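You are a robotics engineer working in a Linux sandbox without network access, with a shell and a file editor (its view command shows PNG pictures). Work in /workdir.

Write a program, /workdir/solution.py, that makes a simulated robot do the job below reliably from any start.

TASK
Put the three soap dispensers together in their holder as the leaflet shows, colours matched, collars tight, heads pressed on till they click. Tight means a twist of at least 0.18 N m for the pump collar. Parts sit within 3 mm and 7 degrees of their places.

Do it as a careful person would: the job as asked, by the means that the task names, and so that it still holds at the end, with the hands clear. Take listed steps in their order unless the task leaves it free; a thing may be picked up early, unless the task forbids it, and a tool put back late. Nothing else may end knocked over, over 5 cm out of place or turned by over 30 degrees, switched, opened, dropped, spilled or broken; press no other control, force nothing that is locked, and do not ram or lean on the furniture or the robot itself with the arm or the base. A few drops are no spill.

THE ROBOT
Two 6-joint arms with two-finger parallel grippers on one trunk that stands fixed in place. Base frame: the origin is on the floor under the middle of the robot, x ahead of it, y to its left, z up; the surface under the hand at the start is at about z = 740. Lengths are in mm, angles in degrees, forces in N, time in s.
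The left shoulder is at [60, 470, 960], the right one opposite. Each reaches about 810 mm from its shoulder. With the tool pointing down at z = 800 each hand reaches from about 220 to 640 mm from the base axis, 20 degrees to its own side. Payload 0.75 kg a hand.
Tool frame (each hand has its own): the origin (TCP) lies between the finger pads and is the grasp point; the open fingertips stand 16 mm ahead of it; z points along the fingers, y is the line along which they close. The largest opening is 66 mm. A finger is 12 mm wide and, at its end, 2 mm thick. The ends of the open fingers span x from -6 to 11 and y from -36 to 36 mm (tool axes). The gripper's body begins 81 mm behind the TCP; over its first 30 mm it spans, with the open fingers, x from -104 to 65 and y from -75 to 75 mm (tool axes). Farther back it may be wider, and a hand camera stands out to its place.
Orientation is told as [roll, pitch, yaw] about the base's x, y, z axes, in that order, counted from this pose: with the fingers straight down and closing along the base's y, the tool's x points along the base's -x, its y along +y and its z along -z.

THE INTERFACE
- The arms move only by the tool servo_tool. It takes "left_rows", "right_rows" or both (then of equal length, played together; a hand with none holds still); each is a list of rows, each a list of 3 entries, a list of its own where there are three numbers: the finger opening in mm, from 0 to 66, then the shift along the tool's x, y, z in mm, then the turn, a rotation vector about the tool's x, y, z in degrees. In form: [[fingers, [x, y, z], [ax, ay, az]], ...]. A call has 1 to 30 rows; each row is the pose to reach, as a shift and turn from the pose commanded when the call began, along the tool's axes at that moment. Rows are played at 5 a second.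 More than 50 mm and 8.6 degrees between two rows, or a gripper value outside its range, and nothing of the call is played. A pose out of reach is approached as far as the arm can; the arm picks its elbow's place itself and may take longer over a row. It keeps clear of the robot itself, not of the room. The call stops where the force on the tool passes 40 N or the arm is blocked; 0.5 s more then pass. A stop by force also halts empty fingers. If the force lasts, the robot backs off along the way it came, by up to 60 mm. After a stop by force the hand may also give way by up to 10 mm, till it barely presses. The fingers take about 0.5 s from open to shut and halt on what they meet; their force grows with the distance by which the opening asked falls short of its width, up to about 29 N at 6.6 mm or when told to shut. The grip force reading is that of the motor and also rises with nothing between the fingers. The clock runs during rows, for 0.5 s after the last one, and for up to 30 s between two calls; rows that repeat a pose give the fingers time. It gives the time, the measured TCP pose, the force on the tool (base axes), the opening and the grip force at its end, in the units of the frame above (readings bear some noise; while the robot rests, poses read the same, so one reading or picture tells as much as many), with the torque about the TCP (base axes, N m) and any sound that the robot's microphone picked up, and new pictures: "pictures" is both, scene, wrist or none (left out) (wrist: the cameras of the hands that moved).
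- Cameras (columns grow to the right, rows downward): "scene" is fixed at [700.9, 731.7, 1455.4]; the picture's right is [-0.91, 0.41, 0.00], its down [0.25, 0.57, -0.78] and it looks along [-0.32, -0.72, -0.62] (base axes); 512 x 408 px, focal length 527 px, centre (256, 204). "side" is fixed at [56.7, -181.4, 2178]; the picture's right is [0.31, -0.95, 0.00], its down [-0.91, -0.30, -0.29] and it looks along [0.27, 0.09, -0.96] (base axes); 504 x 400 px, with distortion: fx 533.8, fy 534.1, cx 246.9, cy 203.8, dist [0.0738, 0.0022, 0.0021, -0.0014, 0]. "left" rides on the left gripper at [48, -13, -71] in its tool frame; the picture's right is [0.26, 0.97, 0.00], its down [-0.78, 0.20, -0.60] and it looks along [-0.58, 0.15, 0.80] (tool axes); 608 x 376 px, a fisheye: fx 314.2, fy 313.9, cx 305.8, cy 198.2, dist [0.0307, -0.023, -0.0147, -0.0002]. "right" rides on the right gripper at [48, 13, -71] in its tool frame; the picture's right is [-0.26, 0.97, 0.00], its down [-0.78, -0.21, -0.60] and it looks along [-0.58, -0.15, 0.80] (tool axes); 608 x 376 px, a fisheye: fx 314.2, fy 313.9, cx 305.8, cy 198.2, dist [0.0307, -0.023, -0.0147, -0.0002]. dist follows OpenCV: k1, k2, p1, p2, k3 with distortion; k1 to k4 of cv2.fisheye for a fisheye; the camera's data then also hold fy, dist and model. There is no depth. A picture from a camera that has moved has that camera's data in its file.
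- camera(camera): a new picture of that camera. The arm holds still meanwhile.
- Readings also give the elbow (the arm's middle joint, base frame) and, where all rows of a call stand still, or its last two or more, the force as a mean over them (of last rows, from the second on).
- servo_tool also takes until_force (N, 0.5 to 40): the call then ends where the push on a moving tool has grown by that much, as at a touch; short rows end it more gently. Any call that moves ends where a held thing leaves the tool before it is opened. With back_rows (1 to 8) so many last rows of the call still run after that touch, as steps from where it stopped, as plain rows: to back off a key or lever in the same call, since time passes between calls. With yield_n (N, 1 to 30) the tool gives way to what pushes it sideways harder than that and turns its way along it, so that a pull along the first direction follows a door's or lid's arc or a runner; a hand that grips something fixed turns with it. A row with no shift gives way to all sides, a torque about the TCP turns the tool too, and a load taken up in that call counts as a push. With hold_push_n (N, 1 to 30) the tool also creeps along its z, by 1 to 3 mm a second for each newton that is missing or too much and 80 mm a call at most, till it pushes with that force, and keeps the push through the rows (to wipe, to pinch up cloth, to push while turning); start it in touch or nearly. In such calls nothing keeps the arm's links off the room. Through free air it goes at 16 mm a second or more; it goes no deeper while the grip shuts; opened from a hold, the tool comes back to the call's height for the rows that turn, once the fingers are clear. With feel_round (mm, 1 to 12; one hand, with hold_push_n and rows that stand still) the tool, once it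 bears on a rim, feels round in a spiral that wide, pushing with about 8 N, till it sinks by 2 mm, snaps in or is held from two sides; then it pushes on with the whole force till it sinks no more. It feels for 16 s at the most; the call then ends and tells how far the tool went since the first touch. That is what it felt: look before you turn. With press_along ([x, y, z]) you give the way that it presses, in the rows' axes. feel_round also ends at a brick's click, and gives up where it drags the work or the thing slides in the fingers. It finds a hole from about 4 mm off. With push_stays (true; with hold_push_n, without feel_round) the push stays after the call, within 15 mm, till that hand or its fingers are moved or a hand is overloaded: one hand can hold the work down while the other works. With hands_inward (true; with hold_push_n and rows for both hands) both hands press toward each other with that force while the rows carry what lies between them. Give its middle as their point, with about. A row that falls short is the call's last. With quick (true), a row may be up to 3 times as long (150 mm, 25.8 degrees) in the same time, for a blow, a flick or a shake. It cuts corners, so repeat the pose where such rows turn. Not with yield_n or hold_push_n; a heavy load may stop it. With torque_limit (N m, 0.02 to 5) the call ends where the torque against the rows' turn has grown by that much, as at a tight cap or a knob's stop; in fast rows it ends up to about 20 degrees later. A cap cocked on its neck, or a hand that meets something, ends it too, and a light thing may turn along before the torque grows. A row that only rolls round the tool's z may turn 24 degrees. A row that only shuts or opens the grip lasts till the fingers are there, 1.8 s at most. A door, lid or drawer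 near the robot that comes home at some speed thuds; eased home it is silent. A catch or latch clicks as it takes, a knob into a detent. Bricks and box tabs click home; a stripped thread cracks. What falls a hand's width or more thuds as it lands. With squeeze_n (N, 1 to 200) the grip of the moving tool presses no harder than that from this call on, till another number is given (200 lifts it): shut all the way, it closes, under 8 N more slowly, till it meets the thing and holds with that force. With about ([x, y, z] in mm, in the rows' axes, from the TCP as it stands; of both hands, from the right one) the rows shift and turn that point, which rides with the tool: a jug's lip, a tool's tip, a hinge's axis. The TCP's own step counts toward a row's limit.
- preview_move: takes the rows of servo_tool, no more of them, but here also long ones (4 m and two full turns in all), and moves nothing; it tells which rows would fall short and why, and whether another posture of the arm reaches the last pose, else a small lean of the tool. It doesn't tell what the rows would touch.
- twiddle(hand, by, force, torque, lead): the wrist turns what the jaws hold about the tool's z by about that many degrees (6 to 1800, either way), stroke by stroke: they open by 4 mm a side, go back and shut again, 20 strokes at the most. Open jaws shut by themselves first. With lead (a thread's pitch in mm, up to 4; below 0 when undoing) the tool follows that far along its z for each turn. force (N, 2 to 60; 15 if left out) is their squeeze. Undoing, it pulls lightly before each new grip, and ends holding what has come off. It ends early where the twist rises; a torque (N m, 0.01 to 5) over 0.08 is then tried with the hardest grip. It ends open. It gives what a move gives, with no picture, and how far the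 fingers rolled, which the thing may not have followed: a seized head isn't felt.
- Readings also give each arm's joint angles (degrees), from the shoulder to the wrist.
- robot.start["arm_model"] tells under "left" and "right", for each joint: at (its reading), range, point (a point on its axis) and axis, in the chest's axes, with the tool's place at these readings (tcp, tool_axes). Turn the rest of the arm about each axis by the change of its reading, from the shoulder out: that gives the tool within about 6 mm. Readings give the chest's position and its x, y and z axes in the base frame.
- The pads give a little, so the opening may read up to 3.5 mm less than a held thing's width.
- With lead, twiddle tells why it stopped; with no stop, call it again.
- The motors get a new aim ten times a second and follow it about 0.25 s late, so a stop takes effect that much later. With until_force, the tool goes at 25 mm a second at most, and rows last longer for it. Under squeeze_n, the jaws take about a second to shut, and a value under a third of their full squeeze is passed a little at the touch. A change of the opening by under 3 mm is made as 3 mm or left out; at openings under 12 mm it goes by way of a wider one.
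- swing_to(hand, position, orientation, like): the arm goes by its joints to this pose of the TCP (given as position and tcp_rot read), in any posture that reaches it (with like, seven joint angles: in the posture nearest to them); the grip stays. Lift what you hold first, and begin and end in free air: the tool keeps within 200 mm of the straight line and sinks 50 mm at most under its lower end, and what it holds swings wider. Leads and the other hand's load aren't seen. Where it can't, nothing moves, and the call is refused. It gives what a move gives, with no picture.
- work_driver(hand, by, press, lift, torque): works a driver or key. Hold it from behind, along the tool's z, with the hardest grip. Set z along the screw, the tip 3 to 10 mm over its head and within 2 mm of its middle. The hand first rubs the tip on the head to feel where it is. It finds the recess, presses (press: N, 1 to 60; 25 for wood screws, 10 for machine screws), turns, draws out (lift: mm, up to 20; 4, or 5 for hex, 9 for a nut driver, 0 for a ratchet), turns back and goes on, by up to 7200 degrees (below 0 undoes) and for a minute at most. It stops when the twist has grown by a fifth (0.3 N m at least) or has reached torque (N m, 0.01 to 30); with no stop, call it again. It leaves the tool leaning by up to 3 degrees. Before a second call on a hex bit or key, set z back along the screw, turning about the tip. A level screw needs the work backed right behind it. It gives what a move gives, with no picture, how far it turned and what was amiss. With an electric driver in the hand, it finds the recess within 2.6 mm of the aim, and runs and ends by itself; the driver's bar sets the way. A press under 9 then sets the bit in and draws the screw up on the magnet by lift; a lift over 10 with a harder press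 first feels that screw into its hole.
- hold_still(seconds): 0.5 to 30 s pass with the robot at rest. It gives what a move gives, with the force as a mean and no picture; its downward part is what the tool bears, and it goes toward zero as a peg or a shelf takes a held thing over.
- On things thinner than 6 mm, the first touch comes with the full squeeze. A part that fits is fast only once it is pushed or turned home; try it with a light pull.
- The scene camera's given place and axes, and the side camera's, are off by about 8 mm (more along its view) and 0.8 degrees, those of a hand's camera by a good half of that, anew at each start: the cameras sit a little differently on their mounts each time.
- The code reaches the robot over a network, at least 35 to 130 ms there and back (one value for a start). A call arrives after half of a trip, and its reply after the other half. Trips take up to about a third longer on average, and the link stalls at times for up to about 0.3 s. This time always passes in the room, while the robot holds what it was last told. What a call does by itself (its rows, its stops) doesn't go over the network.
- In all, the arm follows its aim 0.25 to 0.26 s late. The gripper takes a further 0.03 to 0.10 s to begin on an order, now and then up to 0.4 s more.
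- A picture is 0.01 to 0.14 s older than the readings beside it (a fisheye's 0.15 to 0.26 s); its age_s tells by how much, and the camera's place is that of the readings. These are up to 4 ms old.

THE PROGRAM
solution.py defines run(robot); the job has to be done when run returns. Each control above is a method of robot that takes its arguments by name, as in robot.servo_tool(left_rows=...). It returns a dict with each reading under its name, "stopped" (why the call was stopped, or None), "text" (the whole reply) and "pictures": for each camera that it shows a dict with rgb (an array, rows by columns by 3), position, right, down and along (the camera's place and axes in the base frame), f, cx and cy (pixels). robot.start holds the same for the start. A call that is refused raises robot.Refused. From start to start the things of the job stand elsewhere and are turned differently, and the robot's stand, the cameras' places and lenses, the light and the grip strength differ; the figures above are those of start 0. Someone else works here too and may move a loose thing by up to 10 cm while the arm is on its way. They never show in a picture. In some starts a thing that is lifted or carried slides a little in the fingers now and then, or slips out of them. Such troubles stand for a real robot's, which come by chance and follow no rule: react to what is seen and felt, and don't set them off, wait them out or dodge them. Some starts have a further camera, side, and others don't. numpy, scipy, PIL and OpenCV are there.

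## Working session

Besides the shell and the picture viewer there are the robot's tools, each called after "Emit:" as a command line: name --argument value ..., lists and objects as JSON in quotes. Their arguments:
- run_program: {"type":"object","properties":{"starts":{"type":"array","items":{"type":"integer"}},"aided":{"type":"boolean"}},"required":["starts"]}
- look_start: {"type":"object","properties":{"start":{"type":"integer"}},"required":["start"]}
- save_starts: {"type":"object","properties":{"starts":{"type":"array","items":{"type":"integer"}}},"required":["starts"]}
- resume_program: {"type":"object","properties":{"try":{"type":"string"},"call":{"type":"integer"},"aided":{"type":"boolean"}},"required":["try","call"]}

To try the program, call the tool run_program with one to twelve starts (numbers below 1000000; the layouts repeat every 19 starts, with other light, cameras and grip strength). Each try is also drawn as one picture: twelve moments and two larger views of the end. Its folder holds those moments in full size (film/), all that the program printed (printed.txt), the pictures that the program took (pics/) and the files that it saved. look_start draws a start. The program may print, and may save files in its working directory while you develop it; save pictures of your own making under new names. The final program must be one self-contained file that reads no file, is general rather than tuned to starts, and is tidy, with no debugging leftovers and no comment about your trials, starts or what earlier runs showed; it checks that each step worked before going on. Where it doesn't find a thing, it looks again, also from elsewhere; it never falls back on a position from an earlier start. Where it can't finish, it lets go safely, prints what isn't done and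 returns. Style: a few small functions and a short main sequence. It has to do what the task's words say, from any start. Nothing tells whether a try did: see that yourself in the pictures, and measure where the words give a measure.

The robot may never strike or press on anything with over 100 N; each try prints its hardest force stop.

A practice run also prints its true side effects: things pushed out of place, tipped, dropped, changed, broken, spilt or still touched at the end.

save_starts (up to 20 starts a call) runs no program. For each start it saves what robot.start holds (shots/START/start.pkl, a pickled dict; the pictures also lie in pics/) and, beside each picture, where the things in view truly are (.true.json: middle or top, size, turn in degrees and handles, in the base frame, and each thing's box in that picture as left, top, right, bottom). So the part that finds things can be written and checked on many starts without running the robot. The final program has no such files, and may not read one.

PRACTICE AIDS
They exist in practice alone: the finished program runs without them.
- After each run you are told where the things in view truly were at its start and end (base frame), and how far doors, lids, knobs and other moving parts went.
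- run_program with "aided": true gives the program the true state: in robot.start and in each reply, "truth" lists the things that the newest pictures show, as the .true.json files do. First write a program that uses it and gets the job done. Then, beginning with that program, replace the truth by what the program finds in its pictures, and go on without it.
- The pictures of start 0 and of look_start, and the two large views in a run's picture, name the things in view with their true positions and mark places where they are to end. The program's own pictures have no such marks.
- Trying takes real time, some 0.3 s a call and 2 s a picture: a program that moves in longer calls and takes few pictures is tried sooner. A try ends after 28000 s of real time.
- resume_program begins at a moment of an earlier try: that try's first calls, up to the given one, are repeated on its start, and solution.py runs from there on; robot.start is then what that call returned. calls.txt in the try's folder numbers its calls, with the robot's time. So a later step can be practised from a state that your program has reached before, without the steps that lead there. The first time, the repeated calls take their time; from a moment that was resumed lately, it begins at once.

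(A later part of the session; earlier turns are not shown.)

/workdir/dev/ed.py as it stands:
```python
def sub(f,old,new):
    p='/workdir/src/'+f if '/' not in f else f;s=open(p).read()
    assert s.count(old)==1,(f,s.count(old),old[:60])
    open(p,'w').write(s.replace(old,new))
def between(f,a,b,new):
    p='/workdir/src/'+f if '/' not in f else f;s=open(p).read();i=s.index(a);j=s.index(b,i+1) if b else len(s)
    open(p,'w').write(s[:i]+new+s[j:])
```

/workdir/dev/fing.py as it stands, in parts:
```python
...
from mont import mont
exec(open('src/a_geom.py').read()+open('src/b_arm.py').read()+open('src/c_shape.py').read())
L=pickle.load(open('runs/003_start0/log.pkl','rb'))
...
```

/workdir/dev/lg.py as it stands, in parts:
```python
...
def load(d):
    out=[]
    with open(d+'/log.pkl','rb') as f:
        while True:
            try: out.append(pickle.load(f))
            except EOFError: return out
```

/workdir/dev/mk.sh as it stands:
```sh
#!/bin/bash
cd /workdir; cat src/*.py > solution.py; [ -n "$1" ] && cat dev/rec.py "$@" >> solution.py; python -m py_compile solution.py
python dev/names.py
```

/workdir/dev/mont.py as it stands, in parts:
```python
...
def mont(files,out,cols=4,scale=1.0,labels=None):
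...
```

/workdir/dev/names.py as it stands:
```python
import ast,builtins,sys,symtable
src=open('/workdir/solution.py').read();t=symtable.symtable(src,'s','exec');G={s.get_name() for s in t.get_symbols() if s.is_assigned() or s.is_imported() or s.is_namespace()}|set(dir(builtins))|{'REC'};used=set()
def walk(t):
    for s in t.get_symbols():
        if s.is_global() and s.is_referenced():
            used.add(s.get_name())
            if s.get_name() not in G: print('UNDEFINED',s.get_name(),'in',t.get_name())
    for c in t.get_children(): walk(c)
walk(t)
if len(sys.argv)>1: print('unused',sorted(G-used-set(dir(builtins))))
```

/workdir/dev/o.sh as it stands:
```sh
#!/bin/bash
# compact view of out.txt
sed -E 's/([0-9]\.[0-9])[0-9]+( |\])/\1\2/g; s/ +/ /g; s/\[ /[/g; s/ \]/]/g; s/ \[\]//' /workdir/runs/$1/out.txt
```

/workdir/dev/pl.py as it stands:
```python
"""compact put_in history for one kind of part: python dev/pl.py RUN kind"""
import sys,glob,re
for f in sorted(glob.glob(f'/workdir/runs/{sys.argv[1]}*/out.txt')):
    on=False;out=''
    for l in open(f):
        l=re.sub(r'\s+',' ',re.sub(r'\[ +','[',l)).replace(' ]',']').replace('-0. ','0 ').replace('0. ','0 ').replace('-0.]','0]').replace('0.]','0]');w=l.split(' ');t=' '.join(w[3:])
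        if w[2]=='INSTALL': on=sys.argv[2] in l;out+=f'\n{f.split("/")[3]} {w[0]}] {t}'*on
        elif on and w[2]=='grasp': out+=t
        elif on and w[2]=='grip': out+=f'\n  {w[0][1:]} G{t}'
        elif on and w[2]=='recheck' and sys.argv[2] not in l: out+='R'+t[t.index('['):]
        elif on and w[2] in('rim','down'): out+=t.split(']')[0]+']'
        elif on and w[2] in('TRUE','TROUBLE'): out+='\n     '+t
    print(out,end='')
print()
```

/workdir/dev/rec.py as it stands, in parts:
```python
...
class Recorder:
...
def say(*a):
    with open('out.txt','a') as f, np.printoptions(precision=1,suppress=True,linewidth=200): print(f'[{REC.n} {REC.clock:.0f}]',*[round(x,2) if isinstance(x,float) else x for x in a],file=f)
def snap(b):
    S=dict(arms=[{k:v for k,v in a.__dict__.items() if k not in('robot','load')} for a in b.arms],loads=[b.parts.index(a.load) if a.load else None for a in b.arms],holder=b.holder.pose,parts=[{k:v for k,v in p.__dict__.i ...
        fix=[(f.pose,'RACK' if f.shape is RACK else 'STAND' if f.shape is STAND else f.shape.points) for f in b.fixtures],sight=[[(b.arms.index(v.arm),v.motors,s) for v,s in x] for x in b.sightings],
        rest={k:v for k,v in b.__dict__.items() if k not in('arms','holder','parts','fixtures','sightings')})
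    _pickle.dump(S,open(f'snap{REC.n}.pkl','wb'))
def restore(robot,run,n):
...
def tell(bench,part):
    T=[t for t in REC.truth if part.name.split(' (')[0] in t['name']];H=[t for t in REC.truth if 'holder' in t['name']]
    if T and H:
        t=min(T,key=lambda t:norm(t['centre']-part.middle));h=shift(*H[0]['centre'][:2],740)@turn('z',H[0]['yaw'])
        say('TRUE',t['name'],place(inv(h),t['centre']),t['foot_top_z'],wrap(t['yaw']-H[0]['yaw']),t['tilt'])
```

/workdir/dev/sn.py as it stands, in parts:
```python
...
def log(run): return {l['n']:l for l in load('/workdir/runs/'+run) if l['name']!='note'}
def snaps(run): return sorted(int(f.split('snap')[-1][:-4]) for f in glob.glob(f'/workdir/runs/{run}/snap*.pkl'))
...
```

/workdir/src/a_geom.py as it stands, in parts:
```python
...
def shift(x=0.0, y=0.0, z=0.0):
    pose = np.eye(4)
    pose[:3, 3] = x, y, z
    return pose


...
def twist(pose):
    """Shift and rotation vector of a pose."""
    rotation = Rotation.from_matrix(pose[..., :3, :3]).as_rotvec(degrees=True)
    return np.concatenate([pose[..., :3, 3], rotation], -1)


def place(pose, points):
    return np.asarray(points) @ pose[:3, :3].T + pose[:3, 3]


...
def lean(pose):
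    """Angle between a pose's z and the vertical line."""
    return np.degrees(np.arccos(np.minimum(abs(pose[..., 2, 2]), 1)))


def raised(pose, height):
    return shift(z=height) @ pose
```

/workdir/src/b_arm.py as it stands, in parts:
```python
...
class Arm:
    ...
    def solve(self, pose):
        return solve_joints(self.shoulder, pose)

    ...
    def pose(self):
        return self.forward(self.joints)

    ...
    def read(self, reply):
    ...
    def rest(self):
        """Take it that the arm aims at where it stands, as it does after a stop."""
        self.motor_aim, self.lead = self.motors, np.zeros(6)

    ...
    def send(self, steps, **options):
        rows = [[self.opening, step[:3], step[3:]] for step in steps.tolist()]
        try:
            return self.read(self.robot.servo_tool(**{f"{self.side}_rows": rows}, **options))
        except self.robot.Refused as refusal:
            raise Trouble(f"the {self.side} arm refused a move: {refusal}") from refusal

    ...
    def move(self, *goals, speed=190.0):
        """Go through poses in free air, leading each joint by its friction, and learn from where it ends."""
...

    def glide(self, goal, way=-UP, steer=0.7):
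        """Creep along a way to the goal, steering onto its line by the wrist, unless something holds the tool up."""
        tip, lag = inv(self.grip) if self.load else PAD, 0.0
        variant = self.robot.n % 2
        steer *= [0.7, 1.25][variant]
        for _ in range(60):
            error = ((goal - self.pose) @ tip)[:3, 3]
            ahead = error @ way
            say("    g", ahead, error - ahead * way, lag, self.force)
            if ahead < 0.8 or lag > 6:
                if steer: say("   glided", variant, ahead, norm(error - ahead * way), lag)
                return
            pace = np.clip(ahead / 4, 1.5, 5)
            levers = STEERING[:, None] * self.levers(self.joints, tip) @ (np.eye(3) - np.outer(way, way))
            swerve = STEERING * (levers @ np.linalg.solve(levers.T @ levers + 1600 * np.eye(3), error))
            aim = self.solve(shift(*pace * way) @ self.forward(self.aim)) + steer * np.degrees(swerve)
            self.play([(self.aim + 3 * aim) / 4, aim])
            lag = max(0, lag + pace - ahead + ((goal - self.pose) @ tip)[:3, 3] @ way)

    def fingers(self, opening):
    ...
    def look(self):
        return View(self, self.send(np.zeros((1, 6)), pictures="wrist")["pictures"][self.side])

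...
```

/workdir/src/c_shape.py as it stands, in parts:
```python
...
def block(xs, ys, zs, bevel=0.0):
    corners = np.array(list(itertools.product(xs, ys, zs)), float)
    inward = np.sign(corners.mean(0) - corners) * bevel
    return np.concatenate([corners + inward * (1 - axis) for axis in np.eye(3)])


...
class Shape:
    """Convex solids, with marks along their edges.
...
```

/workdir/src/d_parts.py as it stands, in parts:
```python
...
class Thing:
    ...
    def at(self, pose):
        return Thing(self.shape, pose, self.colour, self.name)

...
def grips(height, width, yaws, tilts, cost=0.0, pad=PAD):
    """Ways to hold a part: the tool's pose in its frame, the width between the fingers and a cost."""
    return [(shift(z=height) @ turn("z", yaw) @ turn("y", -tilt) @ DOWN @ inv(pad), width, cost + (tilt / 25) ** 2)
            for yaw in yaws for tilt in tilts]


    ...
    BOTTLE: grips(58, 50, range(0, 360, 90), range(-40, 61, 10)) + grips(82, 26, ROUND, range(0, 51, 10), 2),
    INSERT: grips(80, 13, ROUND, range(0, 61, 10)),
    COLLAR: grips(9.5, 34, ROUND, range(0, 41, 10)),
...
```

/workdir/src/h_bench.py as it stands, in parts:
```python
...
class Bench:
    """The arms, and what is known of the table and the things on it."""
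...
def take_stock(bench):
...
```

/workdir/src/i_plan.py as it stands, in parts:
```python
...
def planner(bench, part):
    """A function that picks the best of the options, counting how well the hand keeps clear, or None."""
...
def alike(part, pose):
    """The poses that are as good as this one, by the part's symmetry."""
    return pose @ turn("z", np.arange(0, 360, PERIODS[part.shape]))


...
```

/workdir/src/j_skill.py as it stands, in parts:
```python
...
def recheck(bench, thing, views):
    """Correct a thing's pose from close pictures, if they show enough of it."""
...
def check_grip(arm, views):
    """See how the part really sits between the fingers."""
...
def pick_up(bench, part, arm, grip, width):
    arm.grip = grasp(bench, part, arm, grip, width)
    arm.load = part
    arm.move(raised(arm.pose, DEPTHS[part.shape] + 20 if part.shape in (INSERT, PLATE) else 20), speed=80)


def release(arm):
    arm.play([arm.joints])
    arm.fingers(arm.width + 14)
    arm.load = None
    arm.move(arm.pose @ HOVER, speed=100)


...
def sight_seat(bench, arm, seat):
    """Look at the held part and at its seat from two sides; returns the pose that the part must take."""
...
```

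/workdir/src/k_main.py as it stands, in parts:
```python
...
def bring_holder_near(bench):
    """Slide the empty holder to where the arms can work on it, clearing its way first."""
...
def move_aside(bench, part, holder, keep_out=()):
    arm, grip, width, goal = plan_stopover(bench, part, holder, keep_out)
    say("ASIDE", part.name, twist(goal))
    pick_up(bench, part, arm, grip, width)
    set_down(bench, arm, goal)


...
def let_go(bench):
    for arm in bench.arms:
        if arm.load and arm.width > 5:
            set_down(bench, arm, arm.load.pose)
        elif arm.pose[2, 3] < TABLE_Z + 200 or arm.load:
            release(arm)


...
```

View /workdir/v/a.png

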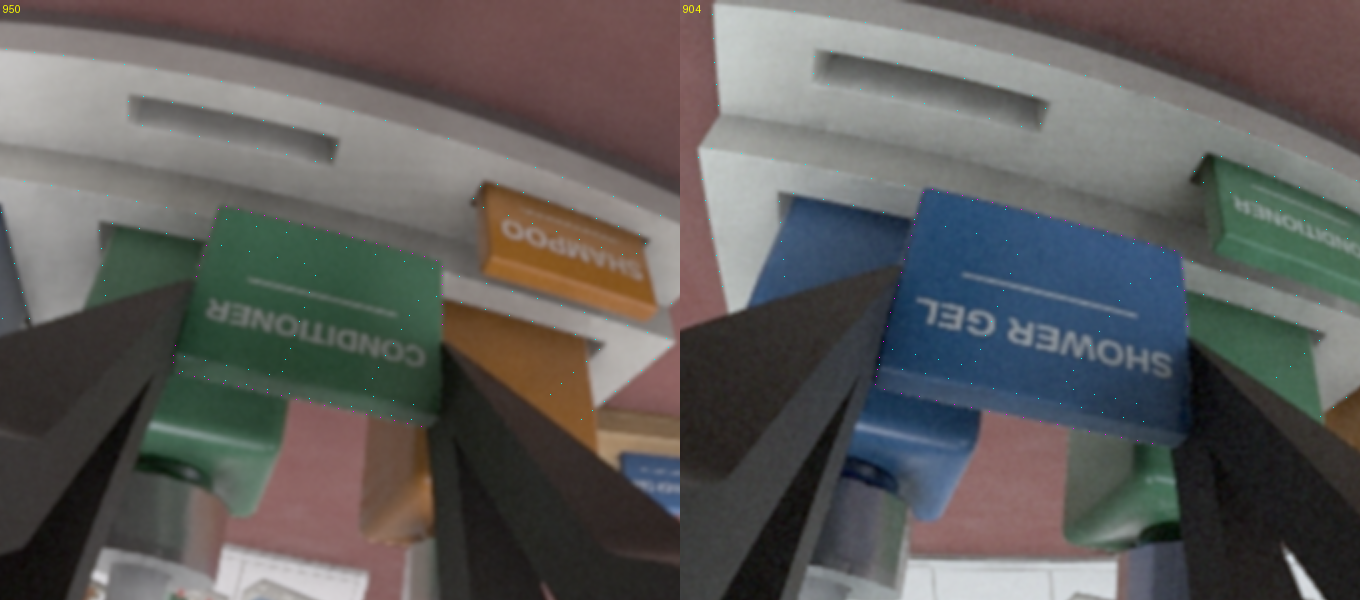

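```bash
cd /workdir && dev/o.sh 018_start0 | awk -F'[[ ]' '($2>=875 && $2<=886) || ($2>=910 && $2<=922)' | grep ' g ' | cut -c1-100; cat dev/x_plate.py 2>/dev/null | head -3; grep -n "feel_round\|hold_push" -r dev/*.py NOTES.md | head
```

```text
[875 1461] g 5.8 [-1.4 -0.9 0.] 0 [0.2 -1.4 1.9]
[876 1462] g 4.2 [-1.6 -1. 0.] 0 [0.4 -2.1 1.8]
[877 1463] g 2.5 [0.7 -0.6 0.] 0 [-0.5 -1.3 1.8]
[878 1464] g 0.5 [0.5 -1. 0.] 0 [0.5 -0.2 1.6]
[878 1464] g 14.0 [0.5 -1. 0.] 0.0 [0.5 -0.2 1.6]
[879 1465] g 11.4 [0.4 -1.1 0.] 0.9 [0.3 -0.7 2.2]
[880 1466] g 11.3 [-0.3 0.1 0.] 3.7 [-1.3 1.8 6.5]
[881 1468] g 5.8 [-1.8 -0.5 0.] 1.0 [0.4 1.7 3.4]
[882 1468] g 4.2 [-1.7 -0.1 0.] 0.8 [0.1 1.3 2.5]
[883 1470] g 2.5 [-1.7 -0.3 0.] 0.6 [0.4 0.9 1.9]
[884 1470] g 1.8 [-1.7 -0.3 0.] 1.4 [0.1 0.9 4.2]
[885 1472] g -0.3 [-1.9 -0.1 0.] 0.8 [0.9 -0.3 3.4]
[910 1518] g 4.8 [-0.5 1.4 0.] 0.1 [0.5 -2.8 1.9]
[911 1519] g 4.8 [-0.4 0.6 0.] 1.6 [0.2 -2.8 1.7]
[912 1520] g 2.9 [-0.1 -0.5 0.] 1.2 [-0.5 -1.2 2.2]
[913 1521] g 0.4 [0.3 -1.3 0.] 0.2 [-0.8 5.4 1.4]
[913 1521] g 13.9 [0.3 -1.3 0.] 0.0 [-0.8 5.4 1.4]
[914 1522] g 11.6 [0.3 -1.8 0.] 1.1 [-0.4 6. 3.6]
[915 1523] g 11.6 [-0.4 -0.6 0.] 4.1 [-2. 3.4 4.3]
[916 1524] g 7.2 [-1.8 -0.1 0.] 2.6 [0. 2.4 1.5]
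[917 1525] g 4.2 [-2. -0.5 0.] 1.4 [0.5 5.1 3.3]
[918 1526] g 2.5 [-1.8 -0.4 0.] 1.2 [-0.3 4.6 3.3]
[919 1527] g 1.8 [-1.8 -0.2 0.] 2.0 [1. 0.4 2.5]
[920 1528] g -0.2 [-1.6 -0.3 0.] 1.4 [1.2 1.5 3.2]
```

```bash
cd /workdir && cat > /tmp/e.py <<'E'
exec(open('/workdir/dev/ed.py').read())
sub('b_arm.py','''        variant = self.robot.n % 2
        steer *= [0.7, 1.25][variant]
''','')
sub('b_arm.py','"   glided", variant,','"   glided", 0,')
sub('b_arm.py','steer=0.7','steer=0.5')
sub('b_arm.py','''            lag = max(0, lag + pace - ahead + ((goal - self.pose) @ tip)[:3, 3] @ way)
''','''            advance = ahead - ((goal - self.pose) @ tip)[:3, 3] @ way
            lag = max(0, lag + pace - 2 * advance)

    def feel_round(self):
        """Let the held part, which bears on a rim, feel its way into the hole."""
        reply = self.send(np.zeros((2, 6)), hold_push_n=8, feel_round=4, press_along=(-self.pose[2, :3]).tolist())
        say("felt", reply["stopped"], reply["text"][:400])
        self.rest()
''')
sub('d_parts.py','grips(80, 13,','grips(83, 13,')
E
python /tmp/e.py; cat > dev/x_plate.py <<'E'
def run(robot):
    robot = Recorder(robot); bench = Bench(robot); take_stock(bench)
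    try: bring_holder_near(bench)
    except Trouble: let_go(bench); take_stock(bench); bring_holder_near(bench)
    ghosts = [p.at(bench.holder.pose @ p.seat) for p in bench.parts[:12]]
    for part in bench.parts[12:]:
        while True:
            bench.fixtures += ghosts
            plan = planner(bench, part)(part.pose, alike(part, bench.holder.pose @ part.seat))
            if not plan: move_aside(bench, part, bench.holder.pose)
            del bench.fixtures[-12:]
            if plan: break
        arm, grip, width, goal = plan
        say("INSTALL", part.name)
        pick_up(bench, part, arm, grip, width); seat = inv(bench.holder.pose) @ goal; snap(bench)
        for k in range(3):
            goal = sight_seat(bench, arm, seat)
            off = np.round(bench.dice.uniform(-2, 2, 2) + [0, 1.5], 1)
            tool = shift(*bench.holder.pose[:2, :2] @ off) @ goal @ arm.grip
            err = lambda: (inv(bench.holder.pose @ part.seat) @ arm.pose @ inv(arm.grip))[:3, 3]
            arm.move(raised(tool, 40), raised(tool, 28), speed=80)
            arm.glide(raised(tool, 13.5)); say("rim", err())
            arm.glide(raised(tool, 4), steer=0); say("down", err())
            if err()[2] > 8:
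                arm.feel_round(); say("down", err(), arm.force)
            v = arm.look(); snap(bench); tell(bench, part.at(goal))
            if k < 2: arm.move(raised(arm.pose, 30), speed=60)
        part.pose, part.placed = goal, True
        release(arm); arm.look(); tell(bench, part)
E
dev/mk.sh dev/x_plate.py
```

```text
(no output)
```

Emit:
run_program --starts '[16,3]' --aided true

```text
start 16: the program crashed; ended at 401 s after 208 calls; force stops 0; side effects: ds sign rinse is still touched; picture: runs/019_start16/film.png
truly, at the start (base frame, mm): cream holder middle [464.0, -107.0, 757.0], turned -15.0 degrees; orange bottle middle [578.0, 92.0, 785.0], turned 118.0 degrees; pump insert middle [490.0, -335.0, 803.0], turned 103.0 degrees; orange name plate middle [412.0, 92.0, 761.0], turned -84.0 degrees; green bottle middle [504.0, 201.0, 785.0], turned -46.0 degrees; pump insert middle [500.0, -379.0, 803.0], turned 103.0 degrees; green name plate middle [398.0, 223.0, 761.0], turned -84.0 degrees; blue bottle middle [479.0, 79.0, 785.0], turned -92.0 degrees; pump insert middle [509.0, -423.0, 803.0], turned 103.0 degrees; blue name plate middle [405.0, 157.0, 761.0], turned -84.0 degrees; pump collar middle [295.0, -247.0, 748.0], turned -178.0 degrees; orange pump head middle [379.0, -334.0, 749.0], turned 84.0 degrees; pump collar middle [293.0, -34.0, 748.0], turned -110.0 degrees; green pump head middle [362.0, -253.0, 749.0], turned -6.0 degrees; pump collar middle [448.0, -579.0, 748.0], turned -48.0 degrees; blue pump head middle [418.0, -248.0, 749.0], turned -88.0 degrees
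truly, at the end (base frame, mm): cream holder middle [311.0, -44.0, 757.0], turned -95.0 degrees; orange bottle middle [578.0, 92.0, 785.0], turned 118.0 degrees; pump insert middle [490.0, -335.0, 803.0], turned 103.0 degrees; orange name plate middle [281.0, 40.0, 767.0], turned -96.0 degrees; green bottle middle [504.0, 201.0, 785.0], turned -46.0 degrees; pump insert middle [500.0, -379.0, 803.0], turned 103.0 degrees; green name plate middle [273.0, -43.0, 783.0], turned -95.0 degrees; blue bottle middle [479.0, 79.0, 785.0], turned -92.0 degrees; pump insert middle [509.0, -423.0, 803.0], turned 103.0 degrees; blue name plate middle [406.0, 160.0, 761.0], turned -84.0 degrees; pump collar middle [295.0, -247.0, 748.0], turned -178.0 degrees; orange pump head middle [379.0, -334.0, 749.0], turned 84.0 degrees; pump collar middle [339.0, 118.0, 748.0], turned -97.0 degrees; green pump head middle [362.0, -253.0, 749.0], turned -6.0 degrees; pump collar middle [448.0, -579.0, 748.0], turned -48.0 degrees; blue pump head middle [418.0, -248.0, 749.0], turned -88.0 degrees
Traceback (most recent call last):
  File "solution.py", line 1324, in run
    arm.glide(raised(tool, 4), steer=0); say("down", err())
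    ~~~~~~~~~^^^^^^^^^^^^^^^^^^^^^^^^^^
  File "solution.py", line 258, in glide
    self.play([(self.aim + 3 * aim) / 4, aim])
    ~~~~~~~~~^^^^^^^^^^^^^^^^^^^^^^^^^^^^^^^^^
  File "solution.py", line 214, in play
    raise Trouble(f"the {self.side} arm stopped: {reply['stopped'] or 'out of reach'}")
<run_path>.Trouble: the left arm stopped: out of reach

start 3: the program crashed; ended at 537 s after 302 calls; force stops 0; side effects: ds sign gel is still touched; picture: runs/019_start3/film.png
truly, at the start (base frame, mm): cream holder middle [502.0, -61.0, 757.0], turned -172.0 degrees; orange bottle middle [321.0, 231.0, 785.0], turned 115.0 degrees; pump insert middle [520.0, -256.0, 803.0], turned 78.0 degrees; orange name plate middle [408.0, 203.0, 761.0], turned -102.0 degrees; green bottle middle [598.0, 110.0, 785.0], turned 30.0 degrees; pump insert middle [511.0, -300.0, 803.0], turned 78.0 degrees; green name plate middle [435.0, 332.0, 761.0], turned -102.0 degrees; blue bottle middle [572.0, 330.0, 785.0], turned 57.0 degrees; pump insert middle [502.0, -344.0, 803.0], turned 78.0 degrees; blue name plate middle [421.0, 268.0, 761.0], turned -102.0 degrees; pump collar middle [596.0, -165.0, 748.0], turned 176.0 degrees; orange pump head middle [375.0, -369.0, 749.0], turned -153.0 degrees; pump collar middle [328.0, -142.0, 748.0], turned 96.0 degrees; green pump head middle [392.0, -165.0, 749.0], turned -62.0 degrees; pump collar middle [410.0, -244.0, 748.0], turned 47.0 degrees; blue pump head middle [342.0, -234.0, 749.0], turned 111.0 degrees
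truly, at the end (base frame, mm): cream holder middle [343.0, -37.0, 757.0], turned -103.0 degrees; orange bottle middle [321.0, 231.0, 785.0], turned 115.0 degrees; pump insert middle [520.0, -256.0, 803.0], turned 78.0 degrees; orange name plate middle [325.0, 50.0, 767.0], turned 77.0 degrees; green bottle middle [598.0, 110.0, 785.0], turned 30.0 degrees; pump insert middle [511.0, -300.0, 803.0], turned 78.0 degrees; green name plate middle [306.0, -28.0, 767.0], turned 77.0 degrees; blue bottle middle [572.0, 330.0, 785.0], turned 57.0 degrees; pump insert middle [502.0, -344.0, 803.0], turned 78.0 degrees; blue name plate middle [287.0, -109.0, 796.0], turned 77.0 degrees; pump collar middle [596.0, -165.0, 748.0], turned 176.0 degrees; orange pump head middle [375.0, -369.0, 749.0], turned -153.0 degrees; pump collar middle [464.0, -159.0, 748.0], turned 126.0 degrees; green pump head middle [331.0, -298.0, 749.0], turned -105.0 degrees; pump collar middle [410.0, -244.0, 748.0], turned 47.0 degrees; blue pump head middle [342.0, -234.0, 749.0], turned 111.0 degrees
Traceback (most recent call last):
  File "solution.py", line 1324, in run
    arm.glide(raised(tool, 4), steer=0); say("down", err())
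    ~~~~~~~~~^^^^^^^^^^^^^^^^^^^^^^^^^^
  File "solution.py", line 258, in glide
    self.play([(self.aim + 3 * aim) / 4, aim])
    ~~~~~~~~~^^^^^^^^^^^^^^^^^^^^^^^^^^^^^^^^^
  File "solution.py", line 214, in play
    raise Trouble(f"the {self.side} arm stopped: {reply['stopped'] or 'out of reach'}")
<run_path>.Trouble: the left arm stopped: out of reach
```

```bash
cd /workdir && python dev/pl.py 019 plate | grep -v '^     ' | sed -E 's/R\[[^]]*\] [0-9.]+//'; dev/o.sh 019_start3 | grep felt | cut -c1-400 | head -3;  dev/o.sh 019_start3 | tail -12 | cut -c1-120; cat > /tmp/t.py <<'E'
exec(open('/workdir/dev/sn.py').read())
print(log('019_start3')[302]['r']['text'][:600])
E
python /tmp/t.py
```

```text
019_start16 [86] name plate (orange) left 20.0 [-2. -0.3 -0.1 0.2 0.2 -0.6] 42.8 
  102 G[-0.8 0.3 1. 0.3 -2.1 2.7] 0.99  [0.9 2.9 13.6][2.7 4.4 11.4][0.3 1.1 -0.2]
  121 G[-0.1 0 -0.2 -1. -0.3 0] 0.98  [1.9 2.9 14.1][3. 3.1 10.3][3.8 2.7 8.]
  143 G[-0.7 0 -1.9 1.3 2.7 -1.8] 0.96  [0.5 3.1 14.2][1.8 4.6 11.2][1. 1.9 -0.2]
019_start16 [161] name plate (green) left 25.02 [0.9 1.9 0.3 -0.7 0.2 -0.6] 42.8 
  175 G[-1.7 0.6 2.4 0.2 -2.7 0] 0.98  [0.6 -0.9 13.9][1.6 -0.5 11.2][1. 7.6 3.9]
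  194 G[0.3 0.1 -2.9 -1.3 10.5 0.2] 0.98  [3.3 0.6 15.8]
019_start3 [106] name plate (orange) left 25.01 [-0.7 0.1 0.3 0 -0.4 0.3] 42.9 
  124 G[-1.1 -0.7 2.4 -0.7 -1.9 -1.1] 0.93  [0.6 2.7 13.9][3. 5.8 11.][2.6 7.8 9.1]
  144 G[-0.2 -0.2 -1.7 0 12.6 -0.6] 0.91  [-0.8 2.3 11.8][0.2 4.3 12.1][0.4 3.1 -0.3]
  162 G[1.5 -0.3 0.4 -3.4 -2.8 -0.3] 0.89  [0.6 3.6 14.][0.6 5.2 3.9]
  197 G[-1.1 -0.4 2.3 0.7 -0.5 -0.1] 1.0 
019_start3 [206] name plate (green) left 24.97 [-0.5 -0.1 1.5 0 0.1 0.1] 42.9 
  223 G[0.5 -0.6 0.9 0.1 -1.8 -0.2] 0.88  [1.1 -1.3 13.9][1.9 0.1 10.9][0 0.7 -0.3]
  242 G[0 -0.1 -0.3 -0.4 -1.9 0.3] 0.89  [0.2 -0.3 12.4][0.5 1.1 2.9]
  261 G[-0.1 0 0.2 -0.2 0.3 -0.2] 0.88  [0.3 -0.8 12.1][-0.2 1. 3.3]
019_start3 [280] name plate (blue) left 34.99 [-0.3 0.6 1.1 -0.4 -0.2 0.2] 42.9 
  297 G[-0.6 -0.6 3.1 0.2 0.6 0] 0.69  [3.3 0.2 28.4]
[138 292] felt None clock: 292.2
[156 324] felt stopped in row 2 (left hand): it sank and bears again, or is held from two sides; the commanded pose is now the measured one clock: 323.8
[236 445] felt stopped in row 2 (left hand): it sank and bears again, or is held from two sides; the commanded pose is now the measured one clock: 444.9
[290 513] g -0.0 [-0.4 -0.1 0.3] 0 [7.3 -2.7 -2.1]
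[290 513] glided 0 -0.0 0.5 0
[291 514] grasp left 34.9 [-0.3 0.6 1.1 -0.4 -0.2 0.2] 42.9
[297 531] grip [-0.6 -0.6 3.1 0.2 0.6 -0.] 0.69
[297 531] recheck holder [-0.8 -2.1 -0.7 -0.1 -0.1 -0.2] 0.94
[298 533] g 17.0 [2.4 1.9 0.] 0.0 [0.7 3.4 2.1]
[299 534] g 14.8 [2.5 2.1 0.] 0 [-0.7 -1.4 3.]
[300 535] g 14.7 [2.1 1.1 0.] 3.6 [-1.9 8.5 7.3]
[301 536] g 14.8 [1.9 1.4 0.] 7.5 [-2.3 4.8 7.9]
[301 536] glided 0 14.8 2.3 7.55
[301 536] rim [3.3 0.2 28.4]
[301 536] g 24.3 [1.9 1.4 0.] 0.0 [-2.3 4.8 7.9]
clock: 537.2
left_position: [282.4, -99.0, 811.9]
left_tcp_rot: [2.0, 32.6, 171.1]
left_wrist_force: [-1.7, 5.8, 6.4]
left_torque: [0.18, 0.84, -0.3]
left_gripper_width: 42.9
left_grasp_force: 33.2
left_joint angles: [77.9, 54.1, 0.0, 57.0, -34.9, 59.1, -95.9]
left_elbow: [118.2, 197.8, 1088.0]
left hand out of reach, approached as far as the arm can: row 1 (row 1: the arm would meet the robot's body; short by 4.0 mm and 0.0 degrees)
right_position: [294.7, -501.9, 1001.9]
right_tcp_rot: [-6.1, 2.2, -26.8]
right_wrist_force: [-1.5, 0.8, -1.0]
right_torque: [0.03, -0.11, 0.0]
right_gripper_widt
```

```bash
cd /workdir; cat > /tmp/t.py <<'E'
exec(open('/workdir/dev/sn.py').read())
for run,n,s in (('019_start3',300,292),('019_start16',208,192),('019_start16',206,192)):
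    B=restore(None,run,snaps(run)[-1]);a=B.arms[1];r=log(run)[n]['r'];a.read(r)
    print([l for l in r['text'].split('\n') if 'reach' in l],a.force,a.pose[:3,3],lean(a.pose));print(place(a.pose,[[-109,y,z] for y in(-24,24) for z in (-82,-132)]).round().tolist())
ims=[]
for f in ('shots/0/pics/000_scene','shots/0/pics/000_side'):
    im=cv2.imread(glob.glob(f.replace('000','*')+'.png')[0])[...,::-1];ims.append((255*(im/255)**.5).astype(np.uint8)[:400,:504])
mont(ims,'/workdir/v/a.png',2,1.5,['scene','side'])
E
python /tmp/t.py
```

```text
[] [-1.9  8.5  7.3] [ 276.73 -106.24  812.44] 34.65843488254515
[[150.0, -51.0, 818.0], [122.0, -44.0, 859.0], [139.0, -97.0, 818.0], [111.0, -90.0, 859.0]]
["left hand out of reach, approached as far as the arm can: row 2 (row 2: the arm would meet the robot's body; short by 3.0 mm and 0.0 degrees)"] [-0.8  3.1  6. ] [270.55 -42.67 800.97] 33.69480722853353
[[313.0, -69.0, 930.0], [286.0, -65.0, 972.0], [318.0, -21.0, 929.0], [291.0, -17.0, 971.0]]
[] [0.2 2.5 5.8] [270.55 -42.67 800.97] 33.69480722853353
[[313.0, -69.0, 930.0], [286.0, -65.0, 972.0], [318.0, -21.0, 929.0], [291.0, -17.0, 971.0]]
```

View /workdir/v/a.png

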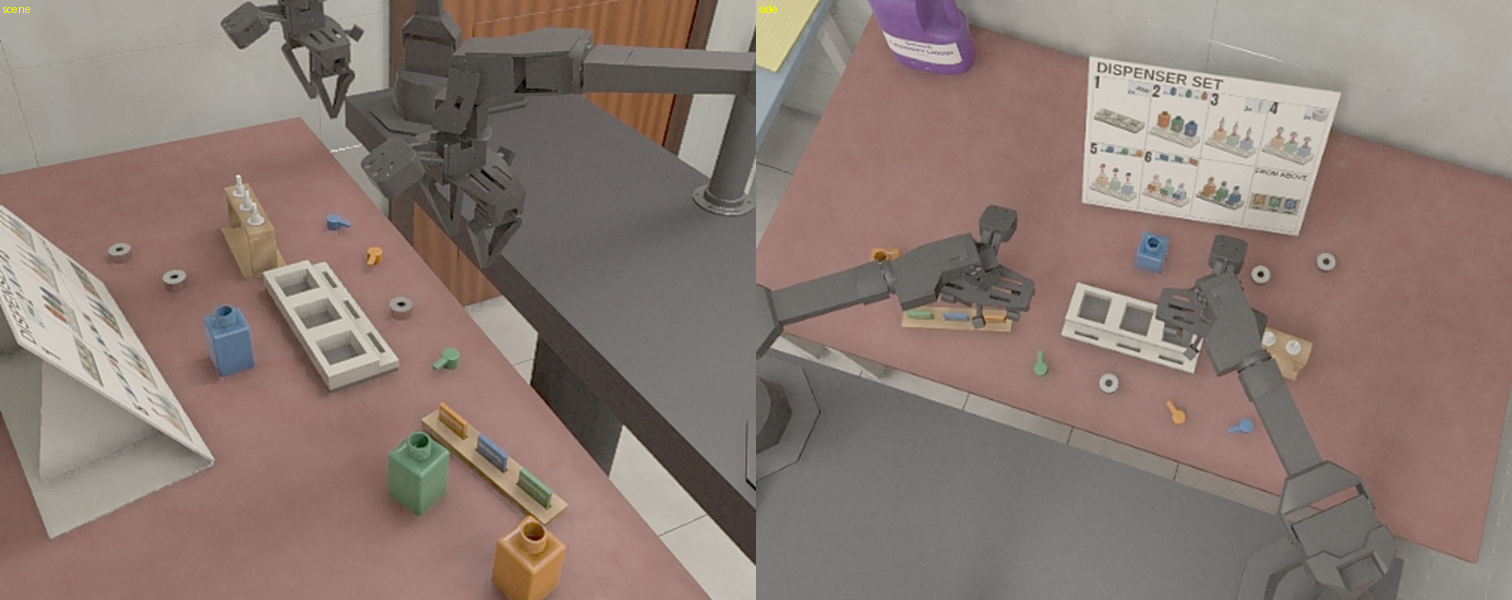

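```bash
cd /workdir && cat > /tmp/t.py <<'E'
exec(open('/workdir/dev/sn.py').read())
st=pickle.load(open('shots/0/start.pkl','rb'))
def ray(c,u,v):
    p=st['pictures'][c];x=np.array([(u-p['cx'])/p['f'],(v-p['cy'])/p['f']])
    if 'dist' in p: x/=1+p['dist'][0]*(x@x)
    return np.array(p['position']),x[0]*np.array(p['right'])+x[1]*np.array(p['down'])+p['along']
for a in ((346,97),(755,500)):
    for b in ((0,350),(524,517)):
        (p,d),(q,e)=ray('scene',a[0]/1.5,a[1]/1.5),ray('side',b[0]/1.5,b[1]/1.5)
        t=np.linalg.solve(np.c_[d[[0,2]],-e[[0,2]]],(q-p)[[0,2]]);print(p+t[0]*d)
for s in range(0,19,3):
    st=pickle.load(open(f'shots/{s}/start.pkl','rb'));print(st['chest position'],st['arm_model']['left']['point'][:2],st['chest axes'][0])
E
python /tmp/t.py
```

```text
[ 174.08 -621.6   822.36]
[ 180.72 -604.53  830.35]
[173.37 436.5  830.59]
[179.98 440.2  838.43]
[-0.0, 0.1, 960.3] [[60.0, 470.0, -48.1], [60.0, 470.0, 0.0]] [1.0, 0.0004, 0.0]
[-0.0, 0.0, 959.9] [[60.0, 470.0, -48.0], [60.0, 470.0, 0.0]] [1.0, 0.0004, 0.0]
[-0.0, 0.2, 959.8] [[60.0, 470.0, -48.0], [60.0, 470.0, 0.0]] [1.0, 0.0, 0.0]
[-0.1, -0.2, 960.0] [[60.0, 470.0, -48.0], [60.0, 470.0, 0.0]] [1.0, 0.0, 0.0]
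[-0.0, 0.1, 959.9] [[60.0, 470.0, -48.0], [60.0, 470.0, 0.0]] [1.0, 0.0, 0.0]
[-0.0, 0.0, 959.9] [[60.0, 470.0, -48.1], [60.0, 470.0, 0.0]] [1.0, 0.0004, 0.0]
[0.2, -0.1, 960.0] [[60.0, 470.0, -48.0], [60.0, 470.0, 0.0]] [1.0, 0.0, 0.0]
```

```bash
cd /workdir && cat > /tmp/t.py <<'E'
exec(open('/workdir/dev/sn.py').read())
items=[]
for run in ('019_start16','019_start3'):
  for n in snaps(run):
    B,V=at(run,n,[n])
    if not V: continue
    arm=V[0].arm;p=arm.load;g0=arm.grip;H0=B.holder.pose;recheck(B,B.holder,V);S=inv(B.holder.pose@p.seat)
    if (S@arm.pose@inv(g0))[2,3]>6: continue
    out=[run,n,'dH',(inv(H0)@B.holder.pose)[:3,3],'before',(S@arm.pose@inv(g0))[:3,3]]
    for e in (0,.15,.3):
        p.shape=Shape(block((-22+e,22-e),(-3+e,3-e),(e,34-e)),spacing=2.5);arm.grip=g0;check_grip(arm,V);P=S@arm.pose@inv(arm.grip);out+=[e,P[:3,3],round(np.degrees(P[1,2]),1)]
    print(*out)
E
python /tmp/t.py
```

```text
019_start16 116 dH [-0.24 -0.11 -0.1 ] before [ 0.49  1.41 -0.18] 0 [ 1.15 11.29 -0.67] -14.9 0.15 [ 1.14 10.38 -0.04] -14.4 0.3 [1.17 9.48 0.56] -13.9
019_start16 157 dH [ 0.43 -0.12  0.34] before [ 0.42  2.29 -0.53] 0 [ 1.03 12.46 -0.05] -16.7 0.15 [ 1.07 11.64  0.43] -16.2 0.3 [ 1.19 11.39  0.33] -15.2
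019_start16 189 dH [-0.01 -0.31  0.  ] before [0.98 7.91 3.89] 0 [0.71 6.46 4.19] 0.4 0.15 [0.73 5.66 4.67] 1.2 0.3 [0.83 4.95 5.08] 2.0
019_start3 157 dH [ 0.78 -0.42 -0.05] before [-0.44  3.63 -0.32] 0 [-0.29  3.21 -0.59] -0.4 0.15 [-0.21  2.59 -0.19] -0.2 0.3 [-0.13  1.99  0.19] 0.2
019_start3 180 dH [ 0.14 -0.07 -0.21] before [0.56 5.28 3.94] 0 [0.08 5.01 6.33] -1.5 0.15 [0.17 4.36 6.65] -1.4 0.3 [0.33 2.88 7.72] 0.4
019_start3 237 dH [-0.03 -0.48 -0.12] before [ 0.01  1.22 -0.14] 0 [-0.14  2.14  0.05] -4.4 0.15 [-0.11  1.41  0.54] -3.9 0.3 [-0.06  0.66  1.1 ] -3.4
019_start3 256 dH [-0.32 -0.29  0.09] before [0.75 1.35 2.73] 0 [1.32 5.84 3.55] -9.0 0.15 [1.36 5.18 4.02] -8.5 0.3 [1.61 5.36 3.42] -6.9
019_start3 276 dH [ 0.3  -0.3   0.01] before [-0.59  1.28  3.27] 0 [-0.17  5.69  3.89] -8.8 0.15 [0.19 6.13 2.93] -6.9 0.3 [-0.07  4.29  4.96] -7.8
```

```bash
cd /workdir && cat > /tmp/t.py <<'E'
exec(open('/workdir/dev/sn.py').read())
for run in ('019_start16','019_start3'):
  for n in snaps(run):
    if log(run)[n]['r'].get('pictures'): continue
    B,V=at(run,n,range(n+1,n+6));V=V[:2];arm=V[0].arm;p=arm.load;g0=arm.grip;out=[n]
    for e,b in ((0,0),(0,.6),(.15,.6),(.15,1),(.3,.6)):
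        p.shape=Shape(block((-22+e,22-e),(-3+e,3-e),(e,34-e),b),spacing=2.5);arm.grip=g0;check_grip(arm,V);check_grip(arm,V);t=twist(g0@inv(arm.grip));s=np.sign(g0[1,2]);out+=[np.array([t[1]*s,t[2],t[3]*s]).round(1)]
    print(*out)
E
python /tmp/t.py
```

```text
98 [ 2.1 -0.7  2.1] [ 1.2 -0.3  0.5] [ 0.5  0.2 -0.4] [-0.2  0.4 -1.6] [-0.3  0.6 -1.1]
171 [ 3.9 -1.5  2.6] [ 2.9 -1.2  0.6] [ 2.1 -0.8 -0. ] [ 1.4 -0.6 -1.5] [ 1.3 -0.3 -0.9]
119 [ 3.  -1.9  1.7] [ 2.  -1.3  0.3] [ 1.2 -0.8 -0.3] [ 0.5 -0.4 -1.3] [ 0.5 -0.2 -0.8]
218 [ 0.7 -1.   2. ] [-0.1 -0.6  0.3] [-0.8 -0.1 -0.1] [-1.5  0.2 -1.3] [-1.7  0.5 -0.6]
292 [ 1.6 -3.2  0.6] [ 1.6 -3.2  0.4] [ 4.7 -0.4  6.4] [4.6 0.1 6.4] [4.4 0.4 5.9]
```

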